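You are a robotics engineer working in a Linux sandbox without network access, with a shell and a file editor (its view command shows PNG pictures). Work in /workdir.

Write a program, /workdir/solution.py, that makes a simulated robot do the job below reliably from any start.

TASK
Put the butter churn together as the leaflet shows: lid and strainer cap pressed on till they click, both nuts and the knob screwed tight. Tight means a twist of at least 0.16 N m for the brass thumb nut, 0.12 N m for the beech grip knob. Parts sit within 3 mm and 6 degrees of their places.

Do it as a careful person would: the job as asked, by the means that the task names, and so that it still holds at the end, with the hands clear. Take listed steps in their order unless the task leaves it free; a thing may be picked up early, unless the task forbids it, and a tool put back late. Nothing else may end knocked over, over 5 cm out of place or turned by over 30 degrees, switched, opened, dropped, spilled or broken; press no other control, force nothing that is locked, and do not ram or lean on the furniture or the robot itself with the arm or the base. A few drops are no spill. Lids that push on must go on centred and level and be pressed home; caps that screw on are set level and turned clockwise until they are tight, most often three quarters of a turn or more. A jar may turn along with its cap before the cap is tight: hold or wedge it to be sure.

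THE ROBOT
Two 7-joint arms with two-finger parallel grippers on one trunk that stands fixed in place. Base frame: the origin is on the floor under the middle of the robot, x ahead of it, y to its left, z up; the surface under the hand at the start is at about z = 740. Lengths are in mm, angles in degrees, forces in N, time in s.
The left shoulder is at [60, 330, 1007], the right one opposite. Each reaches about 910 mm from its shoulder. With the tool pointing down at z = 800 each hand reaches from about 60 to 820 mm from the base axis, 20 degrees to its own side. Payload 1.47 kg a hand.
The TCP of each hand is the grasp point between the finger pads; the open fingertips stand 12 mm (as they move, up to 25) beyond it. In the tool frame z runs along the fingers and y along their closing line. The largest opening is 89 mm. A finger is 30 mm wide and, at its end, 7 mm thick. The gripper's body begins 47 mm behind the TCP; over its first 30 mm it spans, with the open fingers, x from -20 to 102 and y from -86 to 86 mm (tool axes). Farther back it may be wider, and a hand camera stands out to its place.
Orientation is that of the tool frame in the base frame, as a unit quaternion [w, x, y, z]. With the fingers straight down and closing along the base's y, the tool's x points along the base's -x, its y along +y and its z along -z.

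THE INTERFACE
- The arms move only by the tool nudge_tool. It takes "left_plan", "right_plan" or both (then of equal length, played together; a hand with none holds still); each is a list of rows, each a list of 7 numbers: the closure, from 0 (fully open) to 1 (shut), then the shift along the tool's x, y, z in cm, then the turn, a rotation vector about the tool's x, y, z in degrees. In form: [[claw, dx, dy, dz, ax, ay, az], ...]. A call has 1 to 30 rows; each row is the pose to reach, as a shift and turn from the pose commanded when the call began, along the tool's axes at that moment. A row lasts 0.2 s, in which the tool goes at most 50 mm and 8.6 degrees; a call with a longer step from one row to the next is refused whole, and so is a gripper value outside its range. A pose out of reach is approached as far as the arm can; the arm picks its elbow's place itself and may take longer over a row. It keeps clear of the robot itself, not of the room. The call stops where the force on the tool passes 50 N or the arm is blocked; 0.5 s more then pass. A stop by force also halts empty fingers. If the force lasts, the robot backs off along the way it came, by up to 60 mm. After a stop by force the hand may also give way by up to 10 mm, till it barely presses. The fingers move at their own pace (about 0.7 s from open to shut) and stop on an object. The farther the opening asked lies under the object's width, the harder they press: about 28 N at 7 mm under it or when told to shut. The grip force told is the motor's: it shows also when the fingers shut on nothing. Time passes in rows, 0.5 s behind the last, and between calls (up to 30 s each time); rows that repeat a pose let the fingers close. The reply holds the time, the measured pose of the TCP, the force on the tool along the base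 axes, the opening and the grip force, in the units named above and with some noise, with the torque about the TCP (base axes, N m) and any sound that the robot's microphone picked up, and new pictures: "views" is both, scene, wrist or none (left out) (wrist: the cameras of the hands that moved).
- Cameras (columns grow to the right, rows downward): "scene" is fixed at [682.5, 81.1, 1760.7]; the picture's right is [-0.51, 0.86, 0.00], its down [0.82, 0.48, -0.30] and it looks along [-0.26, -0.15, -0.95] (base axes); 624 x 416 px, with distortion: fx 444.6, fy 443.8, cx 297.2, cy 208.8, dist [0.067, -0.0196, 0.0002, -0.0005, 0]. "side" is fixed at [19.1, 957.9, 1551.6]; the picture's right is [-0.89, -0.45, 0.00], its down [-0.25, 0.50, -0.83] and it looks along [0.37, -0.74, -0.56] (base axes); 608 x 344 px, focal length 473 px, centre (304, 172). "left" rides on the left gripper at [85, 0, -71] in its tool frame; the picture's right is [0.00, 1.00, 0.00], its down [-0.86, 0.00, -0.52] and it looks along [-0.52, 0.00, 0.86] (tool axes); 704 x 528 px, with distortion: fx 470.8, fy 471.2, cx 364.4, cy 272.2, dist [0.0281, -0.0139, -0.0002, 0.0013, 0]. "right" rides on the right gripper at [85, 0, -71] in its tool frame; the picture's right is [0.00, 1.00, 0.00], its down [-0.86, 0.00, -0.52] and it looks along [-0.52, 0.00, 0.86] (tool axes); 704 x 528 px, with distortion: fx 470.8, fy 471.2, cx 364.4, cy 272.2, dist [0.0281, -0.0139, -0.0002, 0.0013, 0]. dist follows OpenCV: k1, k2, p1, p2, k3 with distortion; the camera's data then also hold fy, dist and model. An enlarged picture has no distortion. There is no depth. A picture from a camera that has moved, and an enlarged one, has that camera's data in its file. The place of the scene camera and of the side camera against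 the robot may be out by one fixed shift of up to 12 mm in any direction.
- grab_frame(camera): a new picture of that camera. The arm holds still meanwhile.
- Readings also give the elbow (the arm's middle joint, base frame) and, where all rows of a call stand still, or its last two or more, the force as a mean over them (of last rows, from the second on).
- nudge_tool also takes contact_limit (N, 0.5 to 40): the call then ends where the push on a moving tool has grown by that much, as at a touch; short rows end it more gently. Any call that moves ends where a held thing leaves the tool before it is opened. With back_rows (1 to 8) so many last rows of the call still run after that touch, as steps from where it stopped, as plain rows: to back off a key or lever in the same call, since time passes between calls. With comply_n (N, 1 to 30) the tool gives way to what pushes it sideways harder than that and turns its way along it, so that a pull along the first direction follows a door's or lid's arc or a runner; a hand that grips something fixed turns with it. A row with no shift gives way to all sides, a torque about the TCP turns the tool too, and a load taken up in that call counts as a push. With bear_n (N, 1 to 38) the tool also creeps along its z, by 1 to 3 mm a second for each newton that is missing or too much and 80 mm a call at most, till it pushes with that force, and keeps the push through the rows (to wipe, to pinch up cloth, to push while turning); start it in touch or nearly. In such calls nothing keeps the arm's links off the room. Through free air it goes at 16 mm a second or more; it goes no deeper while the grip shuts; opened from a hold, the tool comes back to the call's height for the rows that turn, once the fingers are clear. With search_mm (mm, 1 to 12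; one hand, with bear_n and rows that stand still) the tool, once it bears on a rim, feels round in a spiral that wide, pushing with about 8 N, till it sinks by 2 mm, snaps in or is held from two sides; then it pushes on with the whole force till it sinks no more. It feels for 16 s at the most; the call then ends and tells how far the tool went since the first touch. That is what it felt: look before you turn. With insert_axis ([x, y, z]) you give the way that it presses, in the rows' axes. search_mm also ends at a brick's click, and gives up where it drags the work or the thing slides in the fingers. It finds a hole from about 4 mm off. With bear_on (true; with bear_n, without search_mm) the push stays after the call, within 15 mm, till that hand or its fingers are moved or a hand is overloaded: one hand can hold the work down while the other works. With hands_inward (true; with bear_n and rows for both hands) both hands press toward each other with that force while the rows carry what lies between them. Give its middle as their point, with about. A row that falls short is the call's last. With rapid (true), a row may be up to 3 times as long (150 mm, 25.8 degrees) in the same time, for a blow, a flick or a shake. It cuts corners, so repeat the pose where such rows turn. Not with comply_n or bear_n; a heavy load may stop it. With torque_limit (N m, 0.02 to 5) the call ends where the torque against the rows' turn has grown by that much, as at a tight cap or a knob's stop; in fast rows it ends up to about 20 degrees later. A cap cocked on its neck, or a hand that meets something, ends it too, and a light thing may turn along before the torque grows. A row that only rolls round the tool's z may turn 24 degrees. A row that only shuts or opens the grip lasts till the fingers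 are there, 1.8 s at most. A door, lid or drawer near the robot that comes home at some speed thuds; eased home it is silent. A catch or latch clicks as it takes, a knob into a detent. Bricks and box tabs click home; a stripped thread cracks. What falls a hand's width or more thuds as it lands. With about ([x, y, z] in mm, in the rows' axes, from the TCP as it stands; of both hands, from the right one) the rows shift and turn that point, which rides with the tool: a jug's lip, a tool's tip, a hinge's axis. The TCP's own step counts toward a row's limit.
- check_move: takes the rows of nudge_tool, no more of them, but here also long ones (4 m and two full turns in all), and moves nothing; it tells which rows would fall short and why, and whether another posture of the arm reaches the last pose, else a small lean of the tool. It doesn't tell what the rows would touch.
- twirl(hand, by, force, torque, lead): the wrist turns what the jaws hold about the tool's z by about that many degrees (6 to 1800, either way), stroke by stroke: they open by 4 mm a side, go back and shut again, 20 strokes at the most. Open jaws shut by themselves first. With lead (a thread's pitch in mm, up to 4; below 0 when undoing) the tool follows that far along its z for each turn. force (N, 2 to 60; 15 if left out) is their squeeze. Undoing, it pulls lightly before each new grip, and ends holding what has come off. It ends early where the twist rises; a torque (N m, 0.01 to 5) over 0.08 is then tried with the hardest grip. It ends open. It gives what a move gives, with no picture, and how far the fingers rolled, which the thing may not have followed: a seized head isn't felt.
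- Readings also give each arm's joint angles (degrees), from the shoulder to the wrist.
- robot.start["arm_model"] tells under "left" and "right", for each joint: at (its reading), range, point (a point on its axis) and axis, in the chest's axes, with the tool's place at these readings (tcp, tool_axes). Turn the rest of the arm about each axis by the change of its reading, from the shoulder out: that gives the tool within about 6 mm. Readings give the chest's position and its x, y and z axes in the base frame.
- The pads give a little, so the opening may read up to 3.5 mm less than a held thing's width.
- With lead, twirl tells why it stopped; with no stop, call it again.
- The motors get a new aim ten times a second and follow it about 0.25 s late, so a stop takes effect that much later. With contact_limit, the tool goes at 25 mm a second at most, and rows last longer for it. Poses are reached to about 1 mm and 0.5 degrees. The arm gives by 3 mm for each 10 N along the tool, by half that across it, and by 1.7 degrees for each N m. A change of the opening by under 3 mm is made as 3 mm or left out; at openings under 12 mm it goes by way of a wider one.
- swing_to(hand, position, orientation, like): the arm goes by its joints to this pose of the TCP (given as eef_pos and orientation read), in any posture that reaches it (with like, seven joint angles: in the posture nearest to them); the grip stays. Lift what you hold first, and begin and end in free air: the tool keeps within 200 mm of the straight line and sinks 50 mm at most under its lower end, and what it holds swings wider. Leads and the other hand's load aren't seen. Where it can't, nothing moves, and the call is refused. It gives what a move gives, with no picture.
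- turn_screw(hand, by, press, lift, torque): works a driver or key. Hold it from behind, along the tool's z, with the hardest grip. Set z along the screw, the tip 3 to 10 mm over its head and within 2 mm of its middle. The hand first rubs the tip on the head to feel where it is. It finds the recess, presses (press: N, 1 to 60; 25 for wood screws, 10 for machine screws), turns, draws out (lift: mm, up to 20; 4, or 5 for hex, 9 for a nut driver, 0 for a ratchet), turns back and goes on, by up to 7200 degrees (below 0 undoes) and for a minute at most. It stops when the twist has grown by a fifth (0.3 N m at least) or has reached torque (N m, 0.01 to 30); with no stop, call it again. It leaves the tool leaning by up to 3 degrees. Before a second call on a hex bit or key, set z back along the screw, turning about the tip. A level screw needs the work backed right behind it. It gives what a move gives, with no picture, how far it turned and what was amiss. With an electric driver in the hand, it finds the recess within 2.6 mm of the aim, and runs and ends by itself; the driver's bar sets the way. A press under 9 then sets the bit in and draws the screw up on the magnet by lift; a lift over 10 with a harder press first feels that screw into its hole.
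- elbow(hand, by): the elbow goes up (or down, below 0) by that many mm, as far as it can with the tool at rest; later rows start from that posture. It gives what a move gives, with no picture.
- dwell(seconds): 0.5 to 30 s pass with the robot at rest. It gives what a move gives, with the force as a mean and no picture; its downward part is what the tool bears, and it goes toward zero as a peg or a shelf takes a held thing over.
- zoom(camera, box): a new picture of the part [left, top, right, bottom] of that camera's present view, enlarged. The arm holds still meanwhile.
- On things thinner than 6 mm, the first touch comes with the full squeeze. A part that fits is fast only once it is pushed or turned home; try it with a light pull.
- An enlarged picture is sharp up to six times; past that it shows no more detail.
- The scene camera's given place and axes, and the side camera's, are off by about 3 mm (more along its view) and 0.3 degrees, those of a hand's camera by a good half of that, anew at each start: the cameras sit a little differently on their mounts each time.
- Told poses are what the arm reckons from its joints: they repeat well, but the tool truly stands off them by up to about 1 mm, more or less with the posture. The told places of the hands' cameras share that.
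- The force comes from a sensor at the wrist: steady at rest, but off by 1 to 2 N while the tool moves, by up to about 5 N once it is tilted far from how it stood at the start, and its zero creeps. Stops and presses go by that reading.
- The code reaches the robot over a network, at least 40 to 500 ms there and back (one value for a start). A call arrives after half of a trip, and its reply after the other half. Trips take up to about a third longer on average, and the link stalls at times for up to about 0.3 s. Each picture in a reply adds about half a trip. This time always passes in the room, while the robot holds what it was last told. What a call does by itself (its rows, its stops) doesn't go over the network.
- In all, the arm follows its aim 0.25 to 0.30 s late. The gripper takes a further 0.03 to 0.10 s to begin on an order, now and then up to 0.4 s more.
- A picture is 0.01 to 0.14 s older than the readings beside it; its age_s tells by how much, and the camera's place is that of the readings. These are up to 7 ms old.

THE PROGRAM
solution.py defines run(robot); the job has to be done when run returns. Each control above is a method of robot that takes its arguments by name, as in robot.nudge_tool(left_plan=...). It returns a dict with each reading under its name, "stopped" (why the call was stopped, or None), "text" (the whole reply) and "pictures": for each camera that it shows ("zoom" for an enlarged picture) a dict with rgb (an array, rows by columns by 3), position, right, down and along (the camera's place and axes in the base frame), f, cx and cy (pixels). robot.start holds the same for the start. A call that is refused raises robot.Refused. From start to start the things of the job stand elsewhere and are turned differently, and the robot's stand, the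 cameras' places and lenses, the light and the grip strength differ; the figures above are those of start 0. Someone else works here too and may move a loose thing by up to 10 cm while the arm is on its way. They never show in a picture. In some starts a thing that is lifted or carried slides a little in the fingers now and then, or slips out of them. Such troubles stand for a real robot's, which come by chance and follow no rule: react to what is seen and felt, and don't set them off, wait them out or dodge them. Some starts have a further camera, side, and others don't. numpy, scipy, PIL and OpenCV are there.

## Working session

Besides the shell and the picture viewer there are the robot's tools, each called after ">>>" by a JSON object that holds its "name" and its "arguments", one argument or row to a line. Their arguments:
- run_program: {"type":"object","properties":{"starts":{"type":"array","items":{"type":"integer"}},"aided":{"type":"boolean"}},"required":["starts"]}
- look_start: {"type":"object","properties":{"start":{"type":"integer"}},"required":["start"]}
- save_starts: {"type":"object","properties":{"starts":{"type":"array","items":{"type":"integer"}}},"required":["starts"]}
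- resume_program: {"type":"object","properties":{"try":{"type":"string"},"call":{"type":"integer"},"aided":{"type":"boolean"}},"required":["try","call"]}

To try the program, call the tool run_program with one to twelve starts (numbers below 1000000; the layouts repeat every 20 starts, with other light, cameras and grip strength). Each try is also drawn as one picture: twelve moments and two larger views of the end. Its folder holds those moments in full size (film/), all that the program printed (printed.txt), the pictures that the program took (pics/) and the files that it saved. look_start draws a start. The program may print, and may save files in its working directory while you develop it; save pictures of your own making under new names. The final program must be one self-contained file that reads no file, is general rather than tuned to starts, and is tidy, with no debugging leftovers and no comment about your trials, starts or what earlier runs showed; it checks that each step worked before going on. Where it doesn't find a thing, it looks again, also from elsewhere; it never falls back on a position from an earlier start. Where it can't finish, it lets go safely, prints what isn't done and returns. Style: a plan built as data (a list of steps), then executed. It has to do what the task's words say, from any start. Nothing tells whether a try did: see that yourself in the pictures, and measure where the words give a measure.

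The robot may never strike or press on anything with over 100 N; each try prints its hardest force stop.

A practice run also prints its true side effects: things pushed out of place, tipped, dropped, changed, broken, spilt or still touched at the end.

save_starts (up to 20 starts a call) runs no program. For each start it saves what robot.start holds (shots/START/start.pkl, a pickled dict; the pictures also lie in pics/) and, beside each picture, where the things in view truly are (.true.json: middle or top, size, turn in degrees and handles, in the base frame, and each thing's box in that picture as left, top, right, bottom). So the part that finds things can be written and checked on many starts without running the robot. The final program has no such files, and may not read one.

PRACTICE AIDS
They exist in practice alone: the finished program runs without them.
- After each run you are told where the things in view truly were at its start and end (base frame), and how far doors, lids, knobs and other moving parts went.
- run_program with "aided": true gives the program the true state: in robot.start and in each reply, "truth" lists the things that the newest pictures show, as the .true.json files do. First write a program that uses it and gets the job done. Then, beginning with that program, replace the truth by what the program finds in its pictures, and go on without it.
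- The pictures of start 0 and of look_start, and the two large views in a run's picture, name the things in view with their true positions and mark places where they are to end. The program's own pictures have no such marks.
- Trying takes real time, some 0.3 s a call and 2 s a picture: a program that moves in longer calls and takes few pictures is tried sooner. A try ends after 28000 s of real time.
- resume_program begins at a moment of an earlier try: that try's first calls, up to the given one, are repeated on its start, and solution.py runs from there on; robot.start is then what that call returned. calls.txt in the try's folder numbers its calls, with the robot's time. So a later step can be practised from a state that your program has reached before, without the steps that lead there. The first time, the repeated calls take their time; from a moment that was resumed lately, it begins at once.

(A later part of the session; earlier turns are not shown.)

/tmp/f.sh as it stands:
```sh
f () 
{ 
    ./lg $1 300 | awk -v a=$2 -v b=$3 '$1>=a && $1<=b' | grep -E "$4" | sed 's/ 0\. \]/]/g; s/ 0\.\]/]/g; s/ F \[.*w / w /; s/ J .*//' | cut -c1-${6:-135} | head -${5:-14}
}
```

```bash
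cd /workdir; for s in 8 9 10 12 13; do echo == $s; ./lg 044_start$s 300 | grep -E "INJECT|SLIP|GIVEUP" | sed 's/ low / /; s/ lean / /; s/\[\([0-9.]*\) \([-0-9.]*\) [^]]*\] TRUE/\1 \2 ->/' | cut -c1-110; done
```

```text
== 8
 121 218 INJECT washer 39.79712830471193 888 640.4 -344.4 -> [540. -374. 740. -33. 0.]
 178 315 INJECT pinion 39.43721680861626 915 434.2 -121.4 -> [359. -148. 740. -68. 90.]
 646 1037 GIVEUP ('pinion',)
 694 1128 INJECT bearing bar 25.403321398314922 915 511.6 -136.3 -> [515. -126. 740. -7. 0.]
 753 1243 INJECT first nut 19.758070512377806 963 483. -354.8 -> [488. -353. 737. -60. 90.]
 846 1414 INJECT strainer cap 29.935760125223574 964 532.1 295. -> [481. 266. 740. 60. 180.]
 966 1667 INJECT knob 29.9856775125085 1002 584. 320.9 -> [560. 479. 729. 139. 80.]
== 9
 121 242 INJECT washer 19.671588025143787 888 644.9 -301.6 -> [658. -342. 740. -76. 0.]
 179 357 INJECT pinion 30.11950940666433 989 342.4 -104.9 -> [415. -49. 740. -82. 0.]
 270 559 INJECT bearing bar 5.131277934533006 879 509.5 -152.9 -> [522. -158. 740. 37. 0.]
 325 676 INJECT first nut 39.882850065757275 886 536.4 -265.2 -> [507. -328. 738. -126. 90.]
 420 868 INJECT strainer cap 29.909792239630917 887 506.8 246. -> [374. 304. 740. -137. 180.]
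 530 1108 INJECT knob 19.824359677885123 887 585.8 320.5 -> [549. 293. 729. -69. 80.]
== 10
 122 186 INJECT washer 20.12434035796593 956 623.6 -248.9 -> [633. -205. 740. 9. 180.]
 190 263 GIVEUP ('washer',)
 207 296 INJECT pinion 19.610126247050065 953 475.2 -122.6 -> [168. 89. 43. -31. 90.]
 490 715 GIVEUP ('pinion',)
 533 799 INJECT bearing bar 30.078291709829244 879 384.2 -197.8 -> [366. -214. 740. 14. 180.]
 623 964 INJECT first nut 40.02948332350903 885 509.8 -249.5 -> [486. -270. 740. -79. 0.]
 701 1084 INJECT strainer cap 39.894357345525734 1003 588.7 325.2 -> [522. 355. 736. -117. 97.]
 805 1268 INJECT knob 19.958722278907533 886 516.3 300.7 -> [515. 317. 729. -10. 80.]
== 12
 126 208 INJECT washer 20.04069934649043 887 578.2 -342.7 -> [567. -325. 746. 82. 180.]
 207 342 INJECT pinion 25.37409736756728 917 479.1 -156.8 -> [527. -132. 736. -106. 90.]
 336 586 INJECT bearing bar 20.28365169974913 913 354.7 -227.2 -> [352. -247. 740. -11. 0.]
 361 634 SLIP bearing bar [490.5 -64.1 1049.8 -180.8 0.1] nudge_tool
 415 728 INJECT first nut 20.23434309224715 885 498.5 -334.7 -> [450. -355. 740. -51. 180.]
 437 771 SLIP first nut [452. -355.1 976. -149.7 -20.2] nudge_tool
 544 955 INJECT strainer cap 20.160011983110255 1003 526.2 319. -> [351. 368. 740. -141. 180.]
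 751 1307 INJECT knob 19.930672890547637 1001 423.2 272.2 -> [235. 266. -6. 112. 81.]
1013 1696 GIVEUP ('knob',)
== 13
 126 260 INJECT washer 39.87833240202692 922 568.2 -306. -> [568. -307. 754. -75. 0.]
 185 384 INJECT pinion 19.45381143023648 989 473.5 -163.8 -> [390. -19. 735. 126. 90.]
 326 719 INJECT bearing bar 29.836926461826696 1021 391.5 -205.7 -> [372. -332. 740. -110. 0.]
 428 971 INJECT first nut 30.136223476011505 924 659.6 -192.9 -> [481. -208. 740. -59. 0.]
 784 1742 GIVEUP ('second nut',)
 802 1797 INJECT strainer cap 39.8890575628791 1002 339.1 230. -> [89. 48. 140. -173. 180.]
 990 2223 GIVEUP ('strainer cap',)
1013 2270 INJECT knob 39.86386796024968 924 498.4 353.2 -> [498. 351. 740. -92. 0.]
```

```bash
cd /workdir; f(){ ./lg $1 300 | awk -v a=$2 -v b=$3 '$1>=a && $1<=b' | grep -E "$4" | sed 's/ 0\. \]/]/g; s/ 0\.\]/]/g; s/ F \[.*w / w /; s/ J .*//' | cut -c1-${6:-135} | head -${5:-14}; }; declare -f f > /tmp/f.sh; echo 8; f 044_start8 160 330 "choose|took|free_spot|(found|none) pinion|PRINT" 16
```

```text
8
 163 289 choose pinion tilt 0 [18.0] [434.2 -121.7 769.1 -160.8]
 168 298 choose pinion tilt 0 [18.0] [435.9 -122.2 769.2 -160.8]
 172 305 took pinion w 23.2 drawn [0. 0.]
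 178 315 PRINT Trouble: the pinion slipped out of the fingers.
 196 332 found pinion 0.20 0.48 [350.7 -149.6 752.3 23.8 90. ] TRUE [359. -148. 740. -68. 90.]
 196 332 choose pinion tilt 90 [7.1] [367.5 -142.2 770.2 -156.2 -25. ]
 199 354 none pinion 0.20 0.34 [357.9 -146.4 740. 23.8] 
 212 363 none pinion 0.23 0.40 [360.8 -147.8 740. -148.9] 
 213 363 none pinion 0.12 0.26 [628.9 -330.7 747.3 -64.7] 
 214 363 none pinion 0.23 0.39 [373.7 -144.7 740.] 
 215 363 none pinion 0.09 0.18 [514.3 50.1 886.5 -117.4] 
 216 363 none pinion 0.14 0.30 [645.5 -322.2 747.3] 
 217 363 none pinion 0.09 0.16 [402.6 204.6 765.6 -25.] 
 222 386 none pinion 0.09 0.38 [622.1 -328.9 747.3 115.2] 
 223 386 none pinion 0.12 0.26 [299.5 -309.7 740. 88.9] 
 224 386 none pinion 0.08 0.27 [299. -546.2 740. -179.7] 
```

```bash
cd /workdir; ls; wc -l src/*; cat build.sh
```

```text
__pycache__
ba.json
ba.py
ba_run.py
build.sh
dev.py
ed.py
exp21.py
lg
lib0.py
lr
mont.py
pics
pk.py
proto0.py
runs
shots
solution.py
src
src_v1
src_v2
src_v3
start0
t2.py
tab.py
tr
vt.py
   58 src/a_head.py
  111 src/b_shape.py
   84 src/c_models.py
  201 src/d_vision.py
  269 src/e_hand.py
  314 src/f_parts.py
  447 src/g_job.py
  116 src/z_dev.py
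 1600 total
#!/bin/bash
# usage: build.sh [dev|fast [runs/NNN_startS/state_CCCC.pkl]]
cd /workdir
cat src/[a-y]_*.py > solution.py
if [ -n "$1" ]; then
  if [ "$1" = fast ]; then echo "_FAST=True"; else echo "_FAST=False"; fi >> solution.py
  if [ -n "$2" ]; then python3 -c "print('import pickle as _p; _STATE=_p.loads(%r)'%open('$2','rb').read())"; else echo "_STATE=None"; fi >> solution.py
  cat src/z_dev.py >> solution.py
fi
python3 -m py_compile solution.py
```

```bash
cd /workdir; cat src/a_head.py src/b_shape.py src/c_models.py
```

```text
"""Puts the butter churn together in the order of its leaflet.

Parts are found by fitting their outlines to the pictures of the hand cameras. Lengths are
in mm and angles in degrees. A pose is a 4 x 4 matrix; a part's own frame has its origin in
the middle of its foot and z up.
"""
import math
from dataclasses import dataclass
from itertools import product

import cv2
import numpy as np
from scipy.spatial import ConvexHull
from scipy.spatial.transform import Rotation

# ---------------------------------------------------------------- poses


def turned(axis, angle):
    pose = np.eye(4)
    pose[:3, :3] = Rotation.from_euler(axis, angle, degrees=True).as_matrix()
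    return pose


def frame(x=0.0, y=0.0, z=0.0, yaw=0.0):
    pose = turned('z', yaw)
    pose[:3, 3] = x, y, z
    return pose


def apply(pose, points):
    return np.asarray(points, float) @ pose[:3, :3].T + pose[:3, 3]


def yaw_of(pose):
    return math.degrees(math.atan2(pose[1, 0], pose[0, 0]))


def heading_of(pose):
    """Where the top of a tilted thing points to; for a level thing, its yaw."""
    return math.degrees(math.atan2(pose[1, 2], pose[0, 2])) if abs(pose[2, 2]) < 0.9 else yaw_of(pose)


def tilt_of(pose):
    return math.degrees(math.atan2(norm(pose[:2, 2]), pose[2, 2]))


def turn_of(pose):
    return Rotation.from_matrix(pose[:3, :3]).as_rotvec(degrees=True)


def wrap(angle, period=360.0):
    return (angle + period / 2) % period - period / 2


inverse = np.linalg.inv
norm = np.linalg.norm

# ---------------------------------------------------------------- shapes


def circle(radius, z, at=(0, 0), sides=48):
    angles = np.arange(sides) * 2 * math.pi / sides
    radius *= 2 / (1 + math.cos(math.pi / sides))
    return np.stack([at[0] + radius * np.cos(angles), at[1] + radius * np.sin(angles),
                     np.full(sides, float(z))], axis=1)


def lathe(*profile, at=(0, 0), sides=32):
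    """The corners of a round solid, from (radius, z) pairs."""
    return np.vstack([circle(radius, z, at, sides) for radius, z in profile])


def rectangle(xs, ys, z):
    return np.array([(xs[0], ys[0], z), (xs[1], ys[0], z), (xs[1], ys[1], z), (xs[0], ys[1], z)], float)


def block(xs, ys, zs):
    return np.vstack([rectangle(xs, ys, z) for z in zs])


def square(side, z):
    return rectangle((-side / 2, side / 2), (-side / 2, side / 2), z)


def teeth(zs, first=0):
    """The corners of each of the pinion's twelve teeth."""
    tooth = [(x, y, z) for z in zs for x, y in ((9.6, -1.62), (12.45, -0.87), (12.45, 0.87), (9.6, 1.62))]
    return [apply(turned('z', angle), tooth) for angle in np.arange(first, 360, 30)]


class Shape:
    """Convex solids, seen by their silhouettes, and closed lines drawn on them.

    Cores only hide what lies behind them. The shape looks the same after a turn by period
    about its z (0: after any turn). It is recognised where that share of its outline shows.
    """

    def __init__(self, solids=(), lines=(), cores=(), period=0, share=0.5, clear=False):
        self.period, self.share, self.clear = period, share, clear
        self.pieces = [*solids, *cores]
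        planes, self.firsts, ends, faces, owners = [], [], [], [], []
        for index, corners in enumerate(self.pieces):
            hull = ConvexHull(corners)
            own, face = np.unique(hull.equations.round(5), axis=0, return_inverse=True)
            face = face.ravel() + sum(map(len, planes))
            self.firsts.append(face.min())
            planes.append(own)
            for facet, neighbours in enumerate(hull.neighbors if index < len(solids) else ()):
                for opposite, other in enumerate(neighbours):
                    if face[facet] < face[other]:
                        ends.append(corners[np.delete(hull.simplices[facet], opposite)])
                        faces.append((face[facet], face[other]))
                        owners.append(index)
        for line in lines:
            line = line + (0, 0, 0.1)
            ends += list(np.stack([line, np.roll(line, 1, axis=0)], axis=1))
            faces += [(0, 0)] * len(line)
            owners += [-1] * len(line)
        self.planes = np.vstack(planes)
        self.ends, self.faces, self.owners = np.array(ends), np.array(faces), np.array(owners)
        self.corners = np.vstack([*self.pieces, *lines])
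        self.middle = np.array([0, 0, (self.corners[:, 2].min() + self.corners[:, 2].max()) / 2])

    def distance(self, pose, points, floor=-math.inf):
        """How near the nearest of the points comes, at the least, to the pieces that rise over the floor."""
        heights = apply(inverse(pose), points) @ self.planes[:, :3].T + self.planes[:, 3]
        rising = [apply(pose, corners)[:, 2].max() > floor for corners in self.pieces]
        return np.maximum.reduceat(heights, self.firsts, axis=1)[:, rising].min(initial=math.inf)

    def radius(self, pose):
        """How far the shape spreads from the plumb line through its middle."""
        return norm(((self.corners - self.middle) @ pose[:2, :3].T), axis=1).max()

    def period_at(self, pose):
        """After which turn about the plumb line the shape looks the same."""
        return self.period if abs(pose[2, 2]) > 0.97 else 360

    def hides(self, eye, points, owners=None):
        """Which points lie behind the shape, as seen from the eye (all in its own frame)."""
        if self.clear or not len(points):
            return np.zeros(len(points), bool)
        slope = (points - eye) @ self.planes[:, :3].T
        along = -(self.planes[:, :3] @ eye + self.planes[:, 3]) / np.where(slope == 0, 1e-9, slope)
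        enter = np.maximum.reduceat(np.where(slope < 0, along, -np.inf), self.firsts, axis=1)
        leave = np.minimum.reduceat(np.where(slope < 0, np.inf, along), self.firsts, axis=1)
        hit = (enter < leave + 1e-4) & (enter < 1 + 1e-4) & (leave > 0)
        if owners is not None:
            hit &= np.arange(len(self.firsts)) != owners[:, None]
        return hit.any(axis=1)

    def outline(self, pose, view, count, others=()):
        """Points spread evenly over the visible edges, and the edges' directions there."""
        eye = apply(inverse(pose), view.eye)
        front = self.planes[:, :3] @ eye + self.planes[:, 3] > 0
        shown = (front[self.faces[:, 0]] != front[self.faces[:, 1]]) | (self.owners < 0)
        start, run = self.ends[shown, 0], self.ends[shown, 1] - self.ends[shown, 0]
        length = norm(np.cross(run, start - eye), axis=1) / ((start - eye) ** 2).sum(axis=1)
        marks = (np.arange(count) + 0.5) / count * length.sum()
        edge = np.searchsorted(length.cumsum(), marks)
        points = start[edge] + run[edge] * (1 - (length.cumsum()[edge] - marks) / length[edge])[:, None]
        seen = ~self.hides(eye, points, self.owners[shown][edge])
        points, run = apply(pose, points[seen]), run[edge][seen] @ pose[:3, :3].T
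        for shape, place in others:
            back = inverse(place)
            seen = ~shape.hides(apply(back, view.eye), apply(back, points))
            points, run = points[seen], run[seen]
        return points, run / norm(run, axis=1)[:, None]


STUDS = ((53.1, -24), (53.1, 24))
KNOB_STUD = (-34, 12)
STRAINER = (-14.1, -35.2)

JAR = Shape(
    [lathe((57.7, 5), (57.7, 112), sides=48)],
    [circle(50.4, 138.2), circle(48, 141.6), circle(54.9, 5.9), circle(10.8, 27.2), circle(5.1, 27.2)],
    [lathe((57.7, 112), (50.4, 142))],
    share=0.2, clear=True)
DASHER = Shape(
    [block((-37.5, 37.5), (-3, 3), (26.5, 92.7)), block((-3, 3), (-37.5, 37.5), (26.5, 92.7)),
     lathe((8.5, 24.6), (8.5, 114), (7.5, 115)), lathe((5, 115), (5, 142.6)),
     np.vstack([square(7.07, 142.6), square(7.07, 160.3), square(3.9, 163.5)])],
    period=90, share=0.3)
LID = Shape(
    [lathe((53, 0), (53, 14.8), (52, 15.8), sides=64), lathe((13.1, 15.8), (13.1, 19.5)),
     lathe((7.65, 15.8), (7.65, 24), (6.85, 24.8), at=STRAINER),
     lathe((3, 15.8), (3, 28), (2.3, 29), at=KNOB_STUD, sides=16),
     block((40.2, 66), (6.4, 35.2), (59.3, 70.4)), block((40.2, 66), (-35.2, -6.4), (59.3, 70.4)),
     np.vstack([rectangle((40.2, 66), (-35.2, 35.2), 59.3), rectangle((40.2, 66), (-11, 11), 40.2)]),
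     *[lathe((3, 70.4), (3, 90.7), (2.3, 91.7), at=stud, sides=16) for stud in STUDS]],
    [circle(5.2, 19.5)],
    [block((37, 54), (-12, 12), (15.8, 40.2))],
    period=360, share=0.35)
WASHER = Shape([lathe((11.52, 0.85), (11.52, 2.76), (10.8, 3.05))], [circle(6.25, 3.05), circle(5.54, 2.3)])
PINION = Shape([], [np.vstack(teeth([15.8])), square(7.8, 15.8)], [lathe((8.5, 0), (8.5, 15.8))], period=90)
WHEEL = Shape(
    [lathe((40.07, 4.4), (40.07, 9.2), sides=64), lathe((9, 9.2), (9, 24), (7, 26)),
     lathe((5, 26), (5, 54.5)), lathe((6.5, 54.5), (9, 57.4), (9, 66.2)),
     np.vstack([block((0, 0), (-8.2, 8.2), (60.1, 64.3)), block((52, 52), (-7.1, 7.1), (60.1, 64.3))]),
     lathe((7.1, 60.1), (6.9, 65.6), (11.4, 93), (11.3, 100.4), (11, 107.4), at=(52, 0))],
    [circle(30.8, 9.2)],
    period=360, share=0.4)
BAR = Shape(
    [block((-13, 13), (-35, 35), (0.7, 10)), lathe((6, 10), (6, 17.3), (4.2, 19.2))],
    [circle(3.65, 10, (0, -24), 24), circle(3.65, 10, (0, 24), 24)],
    period=180)
NUT = Shape([], [circle(10.5, 17.3), circle(3.32, 17.3, sides=24)],
            [lathe((8.3, 0), (8.3, 5)), lathe((11.2, 5), (11.2, 16))])
CAP = Shape([lathe((11.53, 0), (11.53, 14.8), (11.25, 15.7))])
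KNOB = Shape([lathe((9.24, 21), (14.95, 35.8), (14.95, 47.6), (13.6, 50.5), (6, 55)), lathe((9, 0), (9.2, 21))])
LYING_PINION = Shape(teeth([0, 15.8], 12.5), cores=[lathe((9.9, 0), (9.9, 15.8))], share=0.45)
LYING_NUT = Shape([lathe((7.8, 0), (8.3, 0.5), (8.3, 5)), lathe((10.5, 5), (11.3, 6), (11.3, 16.3), (10.5, 17.2))])
UPTURNED_NUT = Shape([], [circle(7.8, -0.2), circle(3.9, -0.2, sides=24), circle(10.6, 4.8)], NUT.pieces)
OPEN_CAP = Shape(CAP.pieces, [circle(8.1, -0.2)])
BLOCK = Shape([block((-39.7, 39.7), (-39.7, 39.7), (0.5, 25.7))], period=90, share=0.4)
REST = Shape([block((-24.8, 24.8), (-19.8, 19.8), (0.5, 5.7)), block((-3.8, 3.8), (-19.8, 19.8), (5.7, 13.7))],
             period=180, share=0.4)
LEAFLET = Shape([np.vstack([rectangle((-210, 210), (-96, 96), 0), rectangle((-210, 210), (30, 32), 265)])],
                [rectangle((-210, 210), (-96, -96), 0)], period=360, share=0.2)
FROM_AFAR = {PINION: NUT, LYING_PINION: CAP}


def tip_reach(opening):
    """How far the fingertips stand beyond the TCP."""
    return float(np.interp(opening, [8, 16, 26, 36, 50, 70, 88.8], [25, 25.1, 24.9, 24.2, 22.7, 18.5, 12.2]))


def finger_shape(opening):
    """Both fingers at this opening, in the tool's frame."""
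    tip, solids, cores = tip_reach(opening) + 0.4, [], []
    for side in (-1, 1):
        face, plate, back = (side * (opening / 2 + depth) for depth in (-0.26, 3.17, 9.1))
        solids.append(np.vstack([block((-13.6, 13.6), (plate, back), (tip - 32, tip)),
                                 block((-13.45, 13.45), (face, face), (tip - 32, tip - 2.55))]))
        cores += [block((-14, 14), (plate, back + 3 * side), (tip - 32, tip - 11.5)),
                  block((-15, 15), (face - side, back + 12 * side), (tip - 70, tip - 31))]
    return Shape(solids, cores=cores, period=360, share=0.5)


def hand_points(opening, hollow=False):
    """Points that fill the room which the hand needs; if hollow, not the gap between its fingers."""
    tip, points = tip_reach(opening), []
    for xs, across, zs, step in (((-14, 14), opening / 2 + 12, (tip - 40, tip), 6),
                                 ((-20, 20), opening / 2 + 24, (-36, tip - 40), 10), ((-22, 22), 65, (-200, -36), 14),
                                 ((20, 102), 26, (-200, -48), 14), ((-48, 48), 48, (-200, -80), 14)):
        marks = [np.linspace(low, high, math.ceil((high - low) / step) + 1)
                 for low, high in (xs, (-across, across), zs)]
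        points.append(np.stack(np.meshgrid(*marks), axis=-1).reshape(-1, 3))
    if hollow:
        points[0] = points[0][np.abs(points[0][:, 1]) > opening / 2 - 1]
    return np.vstack(points)
```

```bash
cd /workdir; cat src/d_vision.py src/e_hand.py
```

```text
# ---------------------------------------------------------------- vision


class View:
    """A picture without distortion, as a field of edges.

    Each pixel holds the squared colour gradient as a complex number, so that an edge counts
    the same whichever of its sides is the brighter.
    """

    COLOURS = np.array([[0.33, 0.33, 0.33], [1.2, -1.2, 0], [0, 1.2, -1.2]], np.float32)

    def __init__(self, picture):
        self.eye = np.array(picture['position'], float)
        axes = np.array([picture['right'], picture['down'], picture['along']], float)
        self.focal = picture['f']
        lens = np.array([[self.focal, 0, picture['cx']],
                         [0, picture.get('fy') or self.focal, picture['cy']], [0, 0, 1]])
        self.matrix = lens @ axes
        rgb = np.asarray(picture['rgb'], np.float32)
        if picture.get('dist') is not None:
            maps = cv2.initUndistortRectifyMap(lens, np.array(picture['dist'], float), None, lens,
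                                               rgb.shape[1::-1], cv2.CV_32FC1)
            rgb = cv2.remap(rgb, *maps, cv2.INTER_LINEAR, borderMode=cv2.BORDER_REPLICATE)
        self.rgb = rgb
        self.size = np.array(rgb.shape[1::-1])
        self.colours = np.log(rgb + 25) @ self.COLOURS.T
        self.fields = {}

    def mask(self, things, floor):
        """0 where these things are seen to rise over the floor, else 1."""
        mask = np.ones(self.size[::-1], np.float32)
        for corners in (apply(pose, piece) for shape, pose in things for piece in shape.pieces):
            if corners[:, 2].max() > floor:
                hull = cv2.convexHull(self.project(corners).clip(-1e4, 1e4).astype(np.int32))
                cv2.fillConvexPoly(mask, hull, 0)
                cv2.polylines(mask, [hull], True, 0, 7)
        return mask

    def field(self, blur):
        """The edges at this blur (px), and the level at which one stands out from the grain."""
        blur = round(max(blur, 0.8), 1)
        if blur not in self.fields:
            soft = cv2.GaussianBlur(self.colours, (0, 0), blur)
            gradient = cv2.Sobel(soft, -1, 1, 0) + 1j * cv2.Sobel(soft, -1, 0, 1)
            edges = ((gradient * blur / 3.2) ** 2).sum(axis=2).astype(np.complex64)
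            self.fields[blur] = edges, 6 * np.median(np.abs(edges)) + 0.04 ** 2
        return self.fields[blur]

    def project(self, points):
        image = (np.asarray(points) - self.eye) @ self.matrix.T
        return image[..., :2] / np.maximum(image[..., 2:], 1.0)

    def scale(self, point):
        """Pixels for each mm at this point."""
        return self.focal / ((point - self.eye) @ self.matrix[2])

    def shows(self, pixels, border=3):
        return ((pixels > border) & (pixels < self.size - 1 - border)).all(axis=-1)

    def edge_points(self, shape, pose, count, others):
        """The shape's outline in the picture: points, their pixels and the normals there."""
        points, runs = shape.outline(pose, self, count, others)
        pixels = self.project(points)
        runs = self.project(points + 0.1 * runs) - pixels
        return points, pixels, runs[:, ::-1] * (1, -1) / (norm(runs, axis=1)[:, None] + 1e-9)

    def extent(self, shape, pose, others=()):
        """A measure for the length of the outline that is to be seen."""
        pixels = self.edge_points(shape, pose, 2000, others)[1]
        return len(np.unique(pixels[self.shows(pixels)] // 4, axis=0)) + 1

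    def match(self, pixels, normals, reach, scale):
        """For each pixel the signed way to the likeliest edge along its normal, and its strength."""
        edges, grain = self.field(min(2.5, max(0.2 * scale, reach / 10)))
        steps = np.arange(-math.ceil(2 * reach) - 1, math.ceil(2 * reach) + 2)
        probes = (pixels[:, None] + steps[:, None] * normals[:, None]).astype(np.float32)
        found = cv2.remap(edges.view(np.float32).reshape(*edges.shape, 2), probes, None, cv2.INTER_LINEAR)
        found = found[..., 0] + 1j * found[..., 1]
        across = (found * (normals[:, :1] - 1j * normals[:, 1:]) ** 2).real
        before, here, after = across[:, :-2], across[:, 1:-1], across[:, 2:]
        peak = (here > before) & (here >= after) & (here > 0)
        ways = steps[1:-1] + 0.5 * (after - before) / np.where(peak, 2 * here - before - after, np.inf)
        strength = peak * here / (np.abs(found[:, 1:-1]) + grain)
        best = (strength * np.abs(here) ** 0.15 * np.exp(-0.5 * (ways / reach) ** 2)).argmax(axis=1)
        rows = np.arange(len(pixels))
        return ways[rows, best], strength[rows, best]


def moved(pose, pivot, change):
    """The pose after a shift (mm) and a turn (degrees) in the pivot's frame."""
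    step = np.eye(4)
    step[:3, :3] = Rotation.from_rotvec(change[3:], degrees=True).as_matrix()
    step[:3, 3] = change[:3]
    return pivot @ step @ inverse(pivot) @ pose


def fit(shape, pose, views, slack, others=(), pivot=None, reach=2.5):
    """Moves the pose till the shape's outline lies on the pictures' edges.

    slack says how far it is expected to shift and turn along the six ways of the pivot's
    frame. Gives the pose and the share of the outline that was found there.
    """
    pivot = pose if pivot is None else pivot
    slack, change, score = np.array(slack, float), np.zeros(6), 0.0
    for reach in np.geomspace(reach, 0.3, 7):
        now = moved(pose, pivot, change)
        probes = [moved(pose, pivot, change + 0.01 * way) @ inverse(now) for way in np.diag(slack)]
        found, total = [], 0
        for view in views:
            points, pixels, normals = view.edge_points(shape, now, 500, others)
            total += len(points)
            inside = view.shows(pixels)
            if inside.sum() < 12:
                continue
            points, pixels, normals = points[inside], pixels[inside], normals[inside]
            scale = view.scale(points.mean(axis=0))
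            spread = max(reach * scale, 1.2)
            ways, strength = view.match(pixels, normals, spread, scale)
            slopes = [((view.project(apply(probe, points)) - pixels) * normals).sum(axis=1) * 100
                      for probe in probes]
            found.append(np.column_stack([np.transpose(slopes) / spread, ways / spread, strength]))
        if not found:
            return pose, 0.0
        found = np.vstack(found)
        slopes, misses, strength = found[:, :6], found[:, 6], found[:, 7]
        step, so_far = np.zeros(6), change / np.maximum(slack, 1e-9)
        for width in (1.5, 0.8, 0.5, 0.5):
            weight = 0.3 * strength / (1 + ((misses - slopes @ step) / width) ** 2) ** 2
            step = np.linalg.solve(slopes.T * weight @ slopes + np.eye(6), slopes.T * weight @ misses - so_far)
        change = change + step * slack
        score = (strength * np.exp(-0.5 * (misses - slopes @ step) ** 2)).sum() / max(len(found), 0.7 * total, 100)
    return moved(pose, pivot, change), float(score)


def grid(*spans, step):
    """Shifts along three axes, up to the given span each."""
    marks = [np.arange(-(span // step), span // step + 1) * step for span in spans]
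    return np.stack(np.meshgrid(*marks), axis=-1).reshape(-1, 3)


def search(shape, view, poses, shifts, step, others=(), keep=3, mask=1):
    """Tries each pose with each shift. Gives the few distinct ones that fit the edges best."""
    edges, grain = view.field(0.7 * step * view.scale(apply(poses[len(poses) // 2], shape.middle)))
    edges = np.pad(mask * edges / (np.abs(edges) + grain), 1)
    shifted = (shifts @ view.matrix.T).T.astype(np.float32)[:, :, None]
    hits = []
    for pose in poses:
        points, _, normals = view.edge_points(shape, pose, 120, others)
        if len(points) < 15:
            continue
        image = ((points - view.eye) @ view.matrix.T).T.astype(np.float32)[:, None] + shifted
        columns, rows = (np.clip(image[k] / np.maximum(image[2], 1) + 1.5, 0, view.size[k] + 1).astype(int)
                         for k in (0, 1))
        scores = (edges[rows, columns] @ (normals[:, 0] - 1j * normals[:, 1]) ** 2).real / len(points)
        hits += [(scores[k], pose, shifts[k]) for k in np.argsort(-scores)[:30]]
    best, marks = [], shape.corners[::max(1, len(shape.corners) // 12)]
    for _, pose, shift in sorted(hits, key=lambda hit: -hit[0]):
        pose = frame(*shift) @ pose
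        if all(norm(apply(pose, marks) - apply(other, marks), axis=1).max() > 3 * step for other in best):
            best.append(pose)
            if len(best) == keep:
                break
    return best


def scan(shape, view, poses, spans, keep, mask):
    """The likeliest of these poses, shifted by up to the spans (mm, level) and 45 mm more."""
    step = float(np.clip(shape.radius(poses[0]) / 10, 2, 5))
    half = step * round(45 / step)
    cells = grid(*spans, 0, step=2 * half)
    cells = cells[view.shows(view.project(cells + apply(poses[0], shape.middle)), -1.3 * half)]
    poses = [frame(*cell) @ pose for cell in cells for pose in poses]
    return search(shape, view, poses, grid(half, half, 0, step=step), step, (), keep, mask) if poses else []


def recognise(shape, views, guess, spans, turn, slack, others):
    """Seeks the shape within these spans (mm) and this turn about the plumb line of the guess.

    Gives the fits that were found. From some sides little shows how a thing is turned, so
    where only a small turn is expected, a fit without one counts for more.
    """
    def refined(pose, reach):
        return fit(shape, pose, views, slack, others, frame(*apply(pose, shape.middle)), reach)

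    radius, pivot = shape.radius(guess), frame(*apply(guess, shape.middle))
    step = float(np.clip(radius / 25, 0.6, 4))
    turn = min(turn, shape.period_at(guess) / 2)
    yaws = np.linspace(-turn, turn, 2 * math.ceil(math.radians(turn) * radius / (2 * step)) + 1)
    poses = [moved(guess, pivot, (0, 0, 0, 0, 0, yaw)) for yaw in yaws]
    fits = [refined(pose, 2 * step) for pose in search(shape, views[0], poses, grid(*spans, step=step), step, others)]
    if fits and 0 < turn < 10:
        best = max(fits, key=lambda found: found[1])[0]
        pose, score = refined(frame(*(best - guess)[:3, 3]) @ guess, 1.2)
        fits.append((pose, score + 0.05))
    return [*fits, refined(guess, 1.5)]


def best_fit(shape, fits):
    pose, score = max(fits, key=lambda found: found[1], default=(None, 0))
    return pose if score > shape.share else None
# ---------------------------------------------------------------- hands

DOWN = np.diag([-1.0, 1, -1, 1])
FULL_OPENING = 89.0
TABLE = 740.0
TRAVEL = 1085.0  # at this height of the TCP the hand and any load pass over everything
ROLL_LIMIT = 150.0
AXES = 'right', 'down', 'along'
ARM_LENGTH, WRIST_BACK, WRIST_ASIDE = 638.0, 247.0, 76.0


class Trouble(Exception):
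    """Something did not go as it should."""


def tool_pose(stance):
    """A stance is x, y, z of the TCP, the hand's yaw, and its lean about the closing line."""
    return frame(*stance[:4]) @ turned('y', stance[4]) @ DOWN


def stance_of(pose, near_yaw):
    yaw = near_yaw + wrap(math.degrees(math.atan2(-pose[0, 1], pose[1, 1])) - near_yaw)
    rest = frame(yaw=-yaw) @ pose @ DOWN
    return np.array([*pose[:3, 3], yaw, math.degrees(math.atan2(rest[0, 2], rest[2, 2]))])


def raised(stance, by):
    return stance + (0, 0, by, 0, 0)


def withdrawn(stance, by):
    return stance_of(tool_pose(stance) @ frame(z=-by), stance[3])


class Hand:
    def __init__(self, robot, side, readings):
        self.robot, self.side, self.readings = robot, side, readings
        self.outward = 1 if side == 'left' else -1
        self.easy_yaw = 160.0 * self.outward
        self.aim_opening(self.opening)
        self.drift, self.camera_fix = np.eye(4), np.eye(4)
        self.yaw_offset = yaw_of(self.pose @ DOWN) + self.roll
        self.mount = self.lens = self.lens_pose = None
        self.load = self.grasp = self.grip = None
        self.held_width, self.carry_height = 0.0, TRAVEL
        self.clicks = 0

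    # What the hand reads

    def reading(self, name):
        return np.array(self.readings[f'{self.side}_{name}'], float)

    @property
    def opening(self):
        return float(self.reading('gripper_width'))

    @property
    def roll(self):
        """The wrist's angle; it grows as the hand turns clockwise, seen from behind."""
        return -self.outward * self.reading('joint angles')[6]

    @property
    def contorted(self):
        """Whether the elbow has swung out or the wrist has flipped over."""
        joints = self.reading('joint angles')
        return abs(joints[2]) > 40 or joints[5] < 0

    @property
    def read_pose(self):
        pose = frame(*self.reading('eef_pos'))
        pose[:3, :3] = Rotation.from_quat(np.roll(self.reading('orientation'), -1)).as_matrix()
        return pose

    @property
    def pose(self):
        """The tool's pose as read, less the drift of that reading against the camera's place."""
        pose = self.read_pose
        pose[:3, :3] = self.drift[:3, :3] @ pose[:3, :3]
        pose[:3, 3] += self.drift[:3, 3]
        return pose

    @property
    def stance(self):
        return stance_of(self.pose, self.yaw_offset - self.roll)

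    @property
    def lost_load(self):
        return self.load is not None and self.opening < self.held_width / 2

    def reaches(self, stance):
        pose = tool_pose(stance)
        way = apply(pose, (0, 0, -WRIST_BACK)) - (60, 330 * self.outward, 1007)
        along, across = way @ pose[:3, 2], norm(np.cross(way, pose[:3, 2]))
        return math.hypot(along, across - WRIST_ASIDE) < ARM_LENGTH and abs(stance[3] - self.easy_yaw) < 165

    def over(self, stance):
        """The stance at the height for travel, or as near to that as the arm reaches."""
        height = self.carry_height if self.load else TRAVEL
        higher = (raised(stance, by) for by in np.arange(height - stance[2], 0, -5))
        return next(filter(self.reaches, higher), stance)

    # Moves

    def call(self, control, **arguments):
        try:
            reply = getattr(self.robot, control)(**arguments)
        except self.robot.Refused as refusal:
            raise Trouble(f'{control} was refused: {refusal}') from None
        self.readings.update(reply)
        self.clicks += any(line.startswith('heard') and ('snap' in line or 'click' in line)
                           for line in reply['text'].splitlines())
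        return reply

    def play(self, rows, **options):
        """Plays rows of shifts (mm) and turns. Gives why they were stopped, if they were."""
        plan = [[self.closure, *(float(v) / 10 for v in row[:3]), *map(float, row[3:])] for row in rows]
        stopped = self.call('nudge_tool', **{f'{self.side}_plan': plan}, **options)['stopped']
        if stopped and 'held thing' in stopped:
            if self.load:
                raise Trouble(f'the {self.load.name} slipped out of the fingers')
            return None
        return stopped

    def go(self, goal, pace=40.0, **options):
        """Goes straight to the stance, by pace mm a row. Gives why it was stopped, if it was."""
        way = goal - self.stance
        count = max(1, math.ceil(max(norm(way[:3]) / pace, norm(way[3:]) / 7.8)))
        path = np.linspace(goal - way, goal, count + 1)[1:]
        for leg in np.array_split(path, math.ceil(max(count / 28, norm(way[3:]) / 160))):
            askew = turn_of(inverse(self.pose) @ tool_pose(self.stance))
            if norm(askew) > 3:
                self.play([[0, 0, 0, *askew * share] for share in np.linspace(0, 1, 8)])
            steps = inverse(self.pose) @ np.array([tool_pose(stance) for stance in (*leg, leg[-1], leg[-1])])
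            stopped = self.play([[*step[:3, 3], *turn_of(step)] for step in steps], **options)
            if stopped:
                return stopped
            if np.abs(self.stance - leg[-1]).max() > 8:
                nearer = norm(goal - self.stance) < norm(way) - 5
                return self.go(goal, pace, **options) if nearer else 'the pose is out of reach'
        return None

    def move(self, goal, pace=40.0):
        stopped = self.go(goal, pace)
        if stopped:
            raise Trouble(f'the {self.side} hand was stopped: {stopped}')

    def touches(self, goal, pace=5.0, force=4):
        """Goes to the stance gently, and tells whether it met something on the way."""
        stopped = self.go(goal, pace, contact_limit=force)
        if stopped and 'reach' in stopped:
            raise Trouble(f'the {self.side} hand was stopped: {stopped}')
        return bool(stopped)

    def approach(self, goal):
        if self.touches(goal) and norm((self.stance - goal)[:3]) > 4:
            raise Trouble(f'something is in the way of the {self.side} hand')

    def back_off(self, distance):
        """Draws the hand back along its fingers, or else up; the arm may still be pressing at first."""
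        goal = withdrawn(self.stance, distance)
        if not self.reaches(goal):
            goal = raised(self.stance, distance)
        self.play([[0, 0, -4 * row, 0, 0, 0] for row in (1, 2, 3, 3)])
        self.move(goal, pace=12)

    def lift(self, by):
        """Lifts the load gently. If it is caught it is let go, lest it take something along."""
        part = self.load
        if self.touches(raised(self.stance, by), pace=10, force=9):
            self.release()
            part.lose()
            raise Trouble(f'the {part.name} is caught')

    def rise(self):
        top = self.over(self.stance)
        if top[2] - self.stance[2] > 60:
            if self.load:
                self.lift(30)
            else:
                self.move(raised(self.stance, 30), pace=10)
        if top[2] - self.stance[2] > 5:
            self.move(top)

    def travel(self, goal):
        """Goes to a stance in free air, over the top of everything."""
        if norm((goal - self.stance)[[0, 1, 3, 4]]) > 25:
            self.rise()
            if self.go(self.over(goal)):
                self.swing(self.over(goal))
        self.move(goal)

    def look_out(self, lookout):
        self.travel(np.array(lookout) * (1, self.outward, 1, self.outward, 1))

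    def swing(self, goal):
        """Goes to the stance by the arm's joints, ending with the elbow up and in."""
        orientation = np.roll(Rotation.from_matrix(tool_pose(goal)[:3, :3]).as_quat(), 1)
        like = [40, -20, -10, 115, 0, 85, self.outward * (goal[3] - self.yaw_offset)]
        self.call('swing_to', hand=self.side, position=goal[:3].tolist(), orientation=orientation.tolist(), like=like)

    def park(self):
        home = np.array([390, 340 * self.outward, TRAVEL, self.easy_yaw, 0])
        self.travel(home)
        if self.contorted:
            self.swing(home)

    def aim_opening(self, opening):
        """The fingers go to this opening during the next move."""
        self.closure = float(np.clip(1 - opening / FULL_OPENING, 0, 1))

    def set_opening(self, opening):
        self.aim_opening(opening)
        self.play([[0] * 6] * 2)

    def release(self):
        """Lets go, and draws the fingers back till they are well clear of the load."""
        depth = tip_reach(self.opening) - apply(self.grip, self.load.shape.corners)[:, 2].min()
        self.load = None
        self.set_opening(self.opening + 9)
        self.back_off(depth + 30)

    def twist(self, angle, pace, **options):
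        count = math.ceil(abs(angle) / pace)
        return self.play([[0] * 5 + [angle * (row + 1) / count] for row in range(count)], **options)

    # Pictures

    def view(self, picture):
        camera = frame(*picture['position'])
        camera[:3, :3] = Rotation.from_matrix(np.transpose([picture[axis] for axis in AXES])).as_matrix()
        if self.mount is None:
            self.mount = inverse(self.pose) @ camera
        tool, read = camera @ inverse(self.mount), self.read_pose
        self.drift = tool @ inverse(read)
        self.drift[:3, 3] = tool[:3, 3] - read[:3, 3]
        camera = tool @ self.camera_fix @ self.mount
        return View({**picture, **dict(zip(AXES, camera[:3, :3].T)), 'position': camera[:3, 3]})

    def overview(self):
        view = self.view(self.call('grab_frame', camera=self.side)['pictures'][self.side])
        self.lens, self.lens_pose = view, self.pose
        return view

    def close_up(self, shape, pose, margin):
        """An enlarged picture of the shape at this pose, and of margin mm around it."""
        corners = apply(self.lens_pose @ inverse(self.pose) @ pose, shape.corners)
        pixels, size = self.lens.project(corners), self.lens.size
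        margin *= abs(self.lens.scale(corners.mean(axis=0)))
        low, high = np.clip([pixels.min(axis=0) - margin, pixels.max(axis=0) + margin], 0, size)
        half = size / 2 * max(*(high - low) / size, 1 / 6)
        middle = np.clip((low + high) / 2, half, size - half)
        box = np.round([*(middle - half), *(middle + half)]).astype(int).tolist()
        return self.view(self.call('zoom', camera=self.side, box=box)['pictures']['zoom'])

    def in_the_way(self):
        """The fingers and what they hold, as they stand in the camera's view."""
        load = [(self.load.shape, self.pose @ self.grip)] if self.load else []
        return [(finger_shape(self.opening), self.pose), *load]

    def calibrate(self):
        """Finds how the camera truly sits on the hand, from where it sees the open fingers."""
        view, fingers = self.overview(), finger_shape(self.opening)
        guesses = search(fingers, view, [self.pose], grid(7, 7, 8, step=0.8), 0.8)
        seen = best_fit(fingers, [fit(fingers, guess, [view], (3, 3, 3, 0.2, 0.2, 0.2), reach=1.2)
                                  for guess in guesses])
        if seen is not None:
            self.camera_fix = inverse(seen) @ self.pose @ self.camera_fix
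        return seen is not None
```

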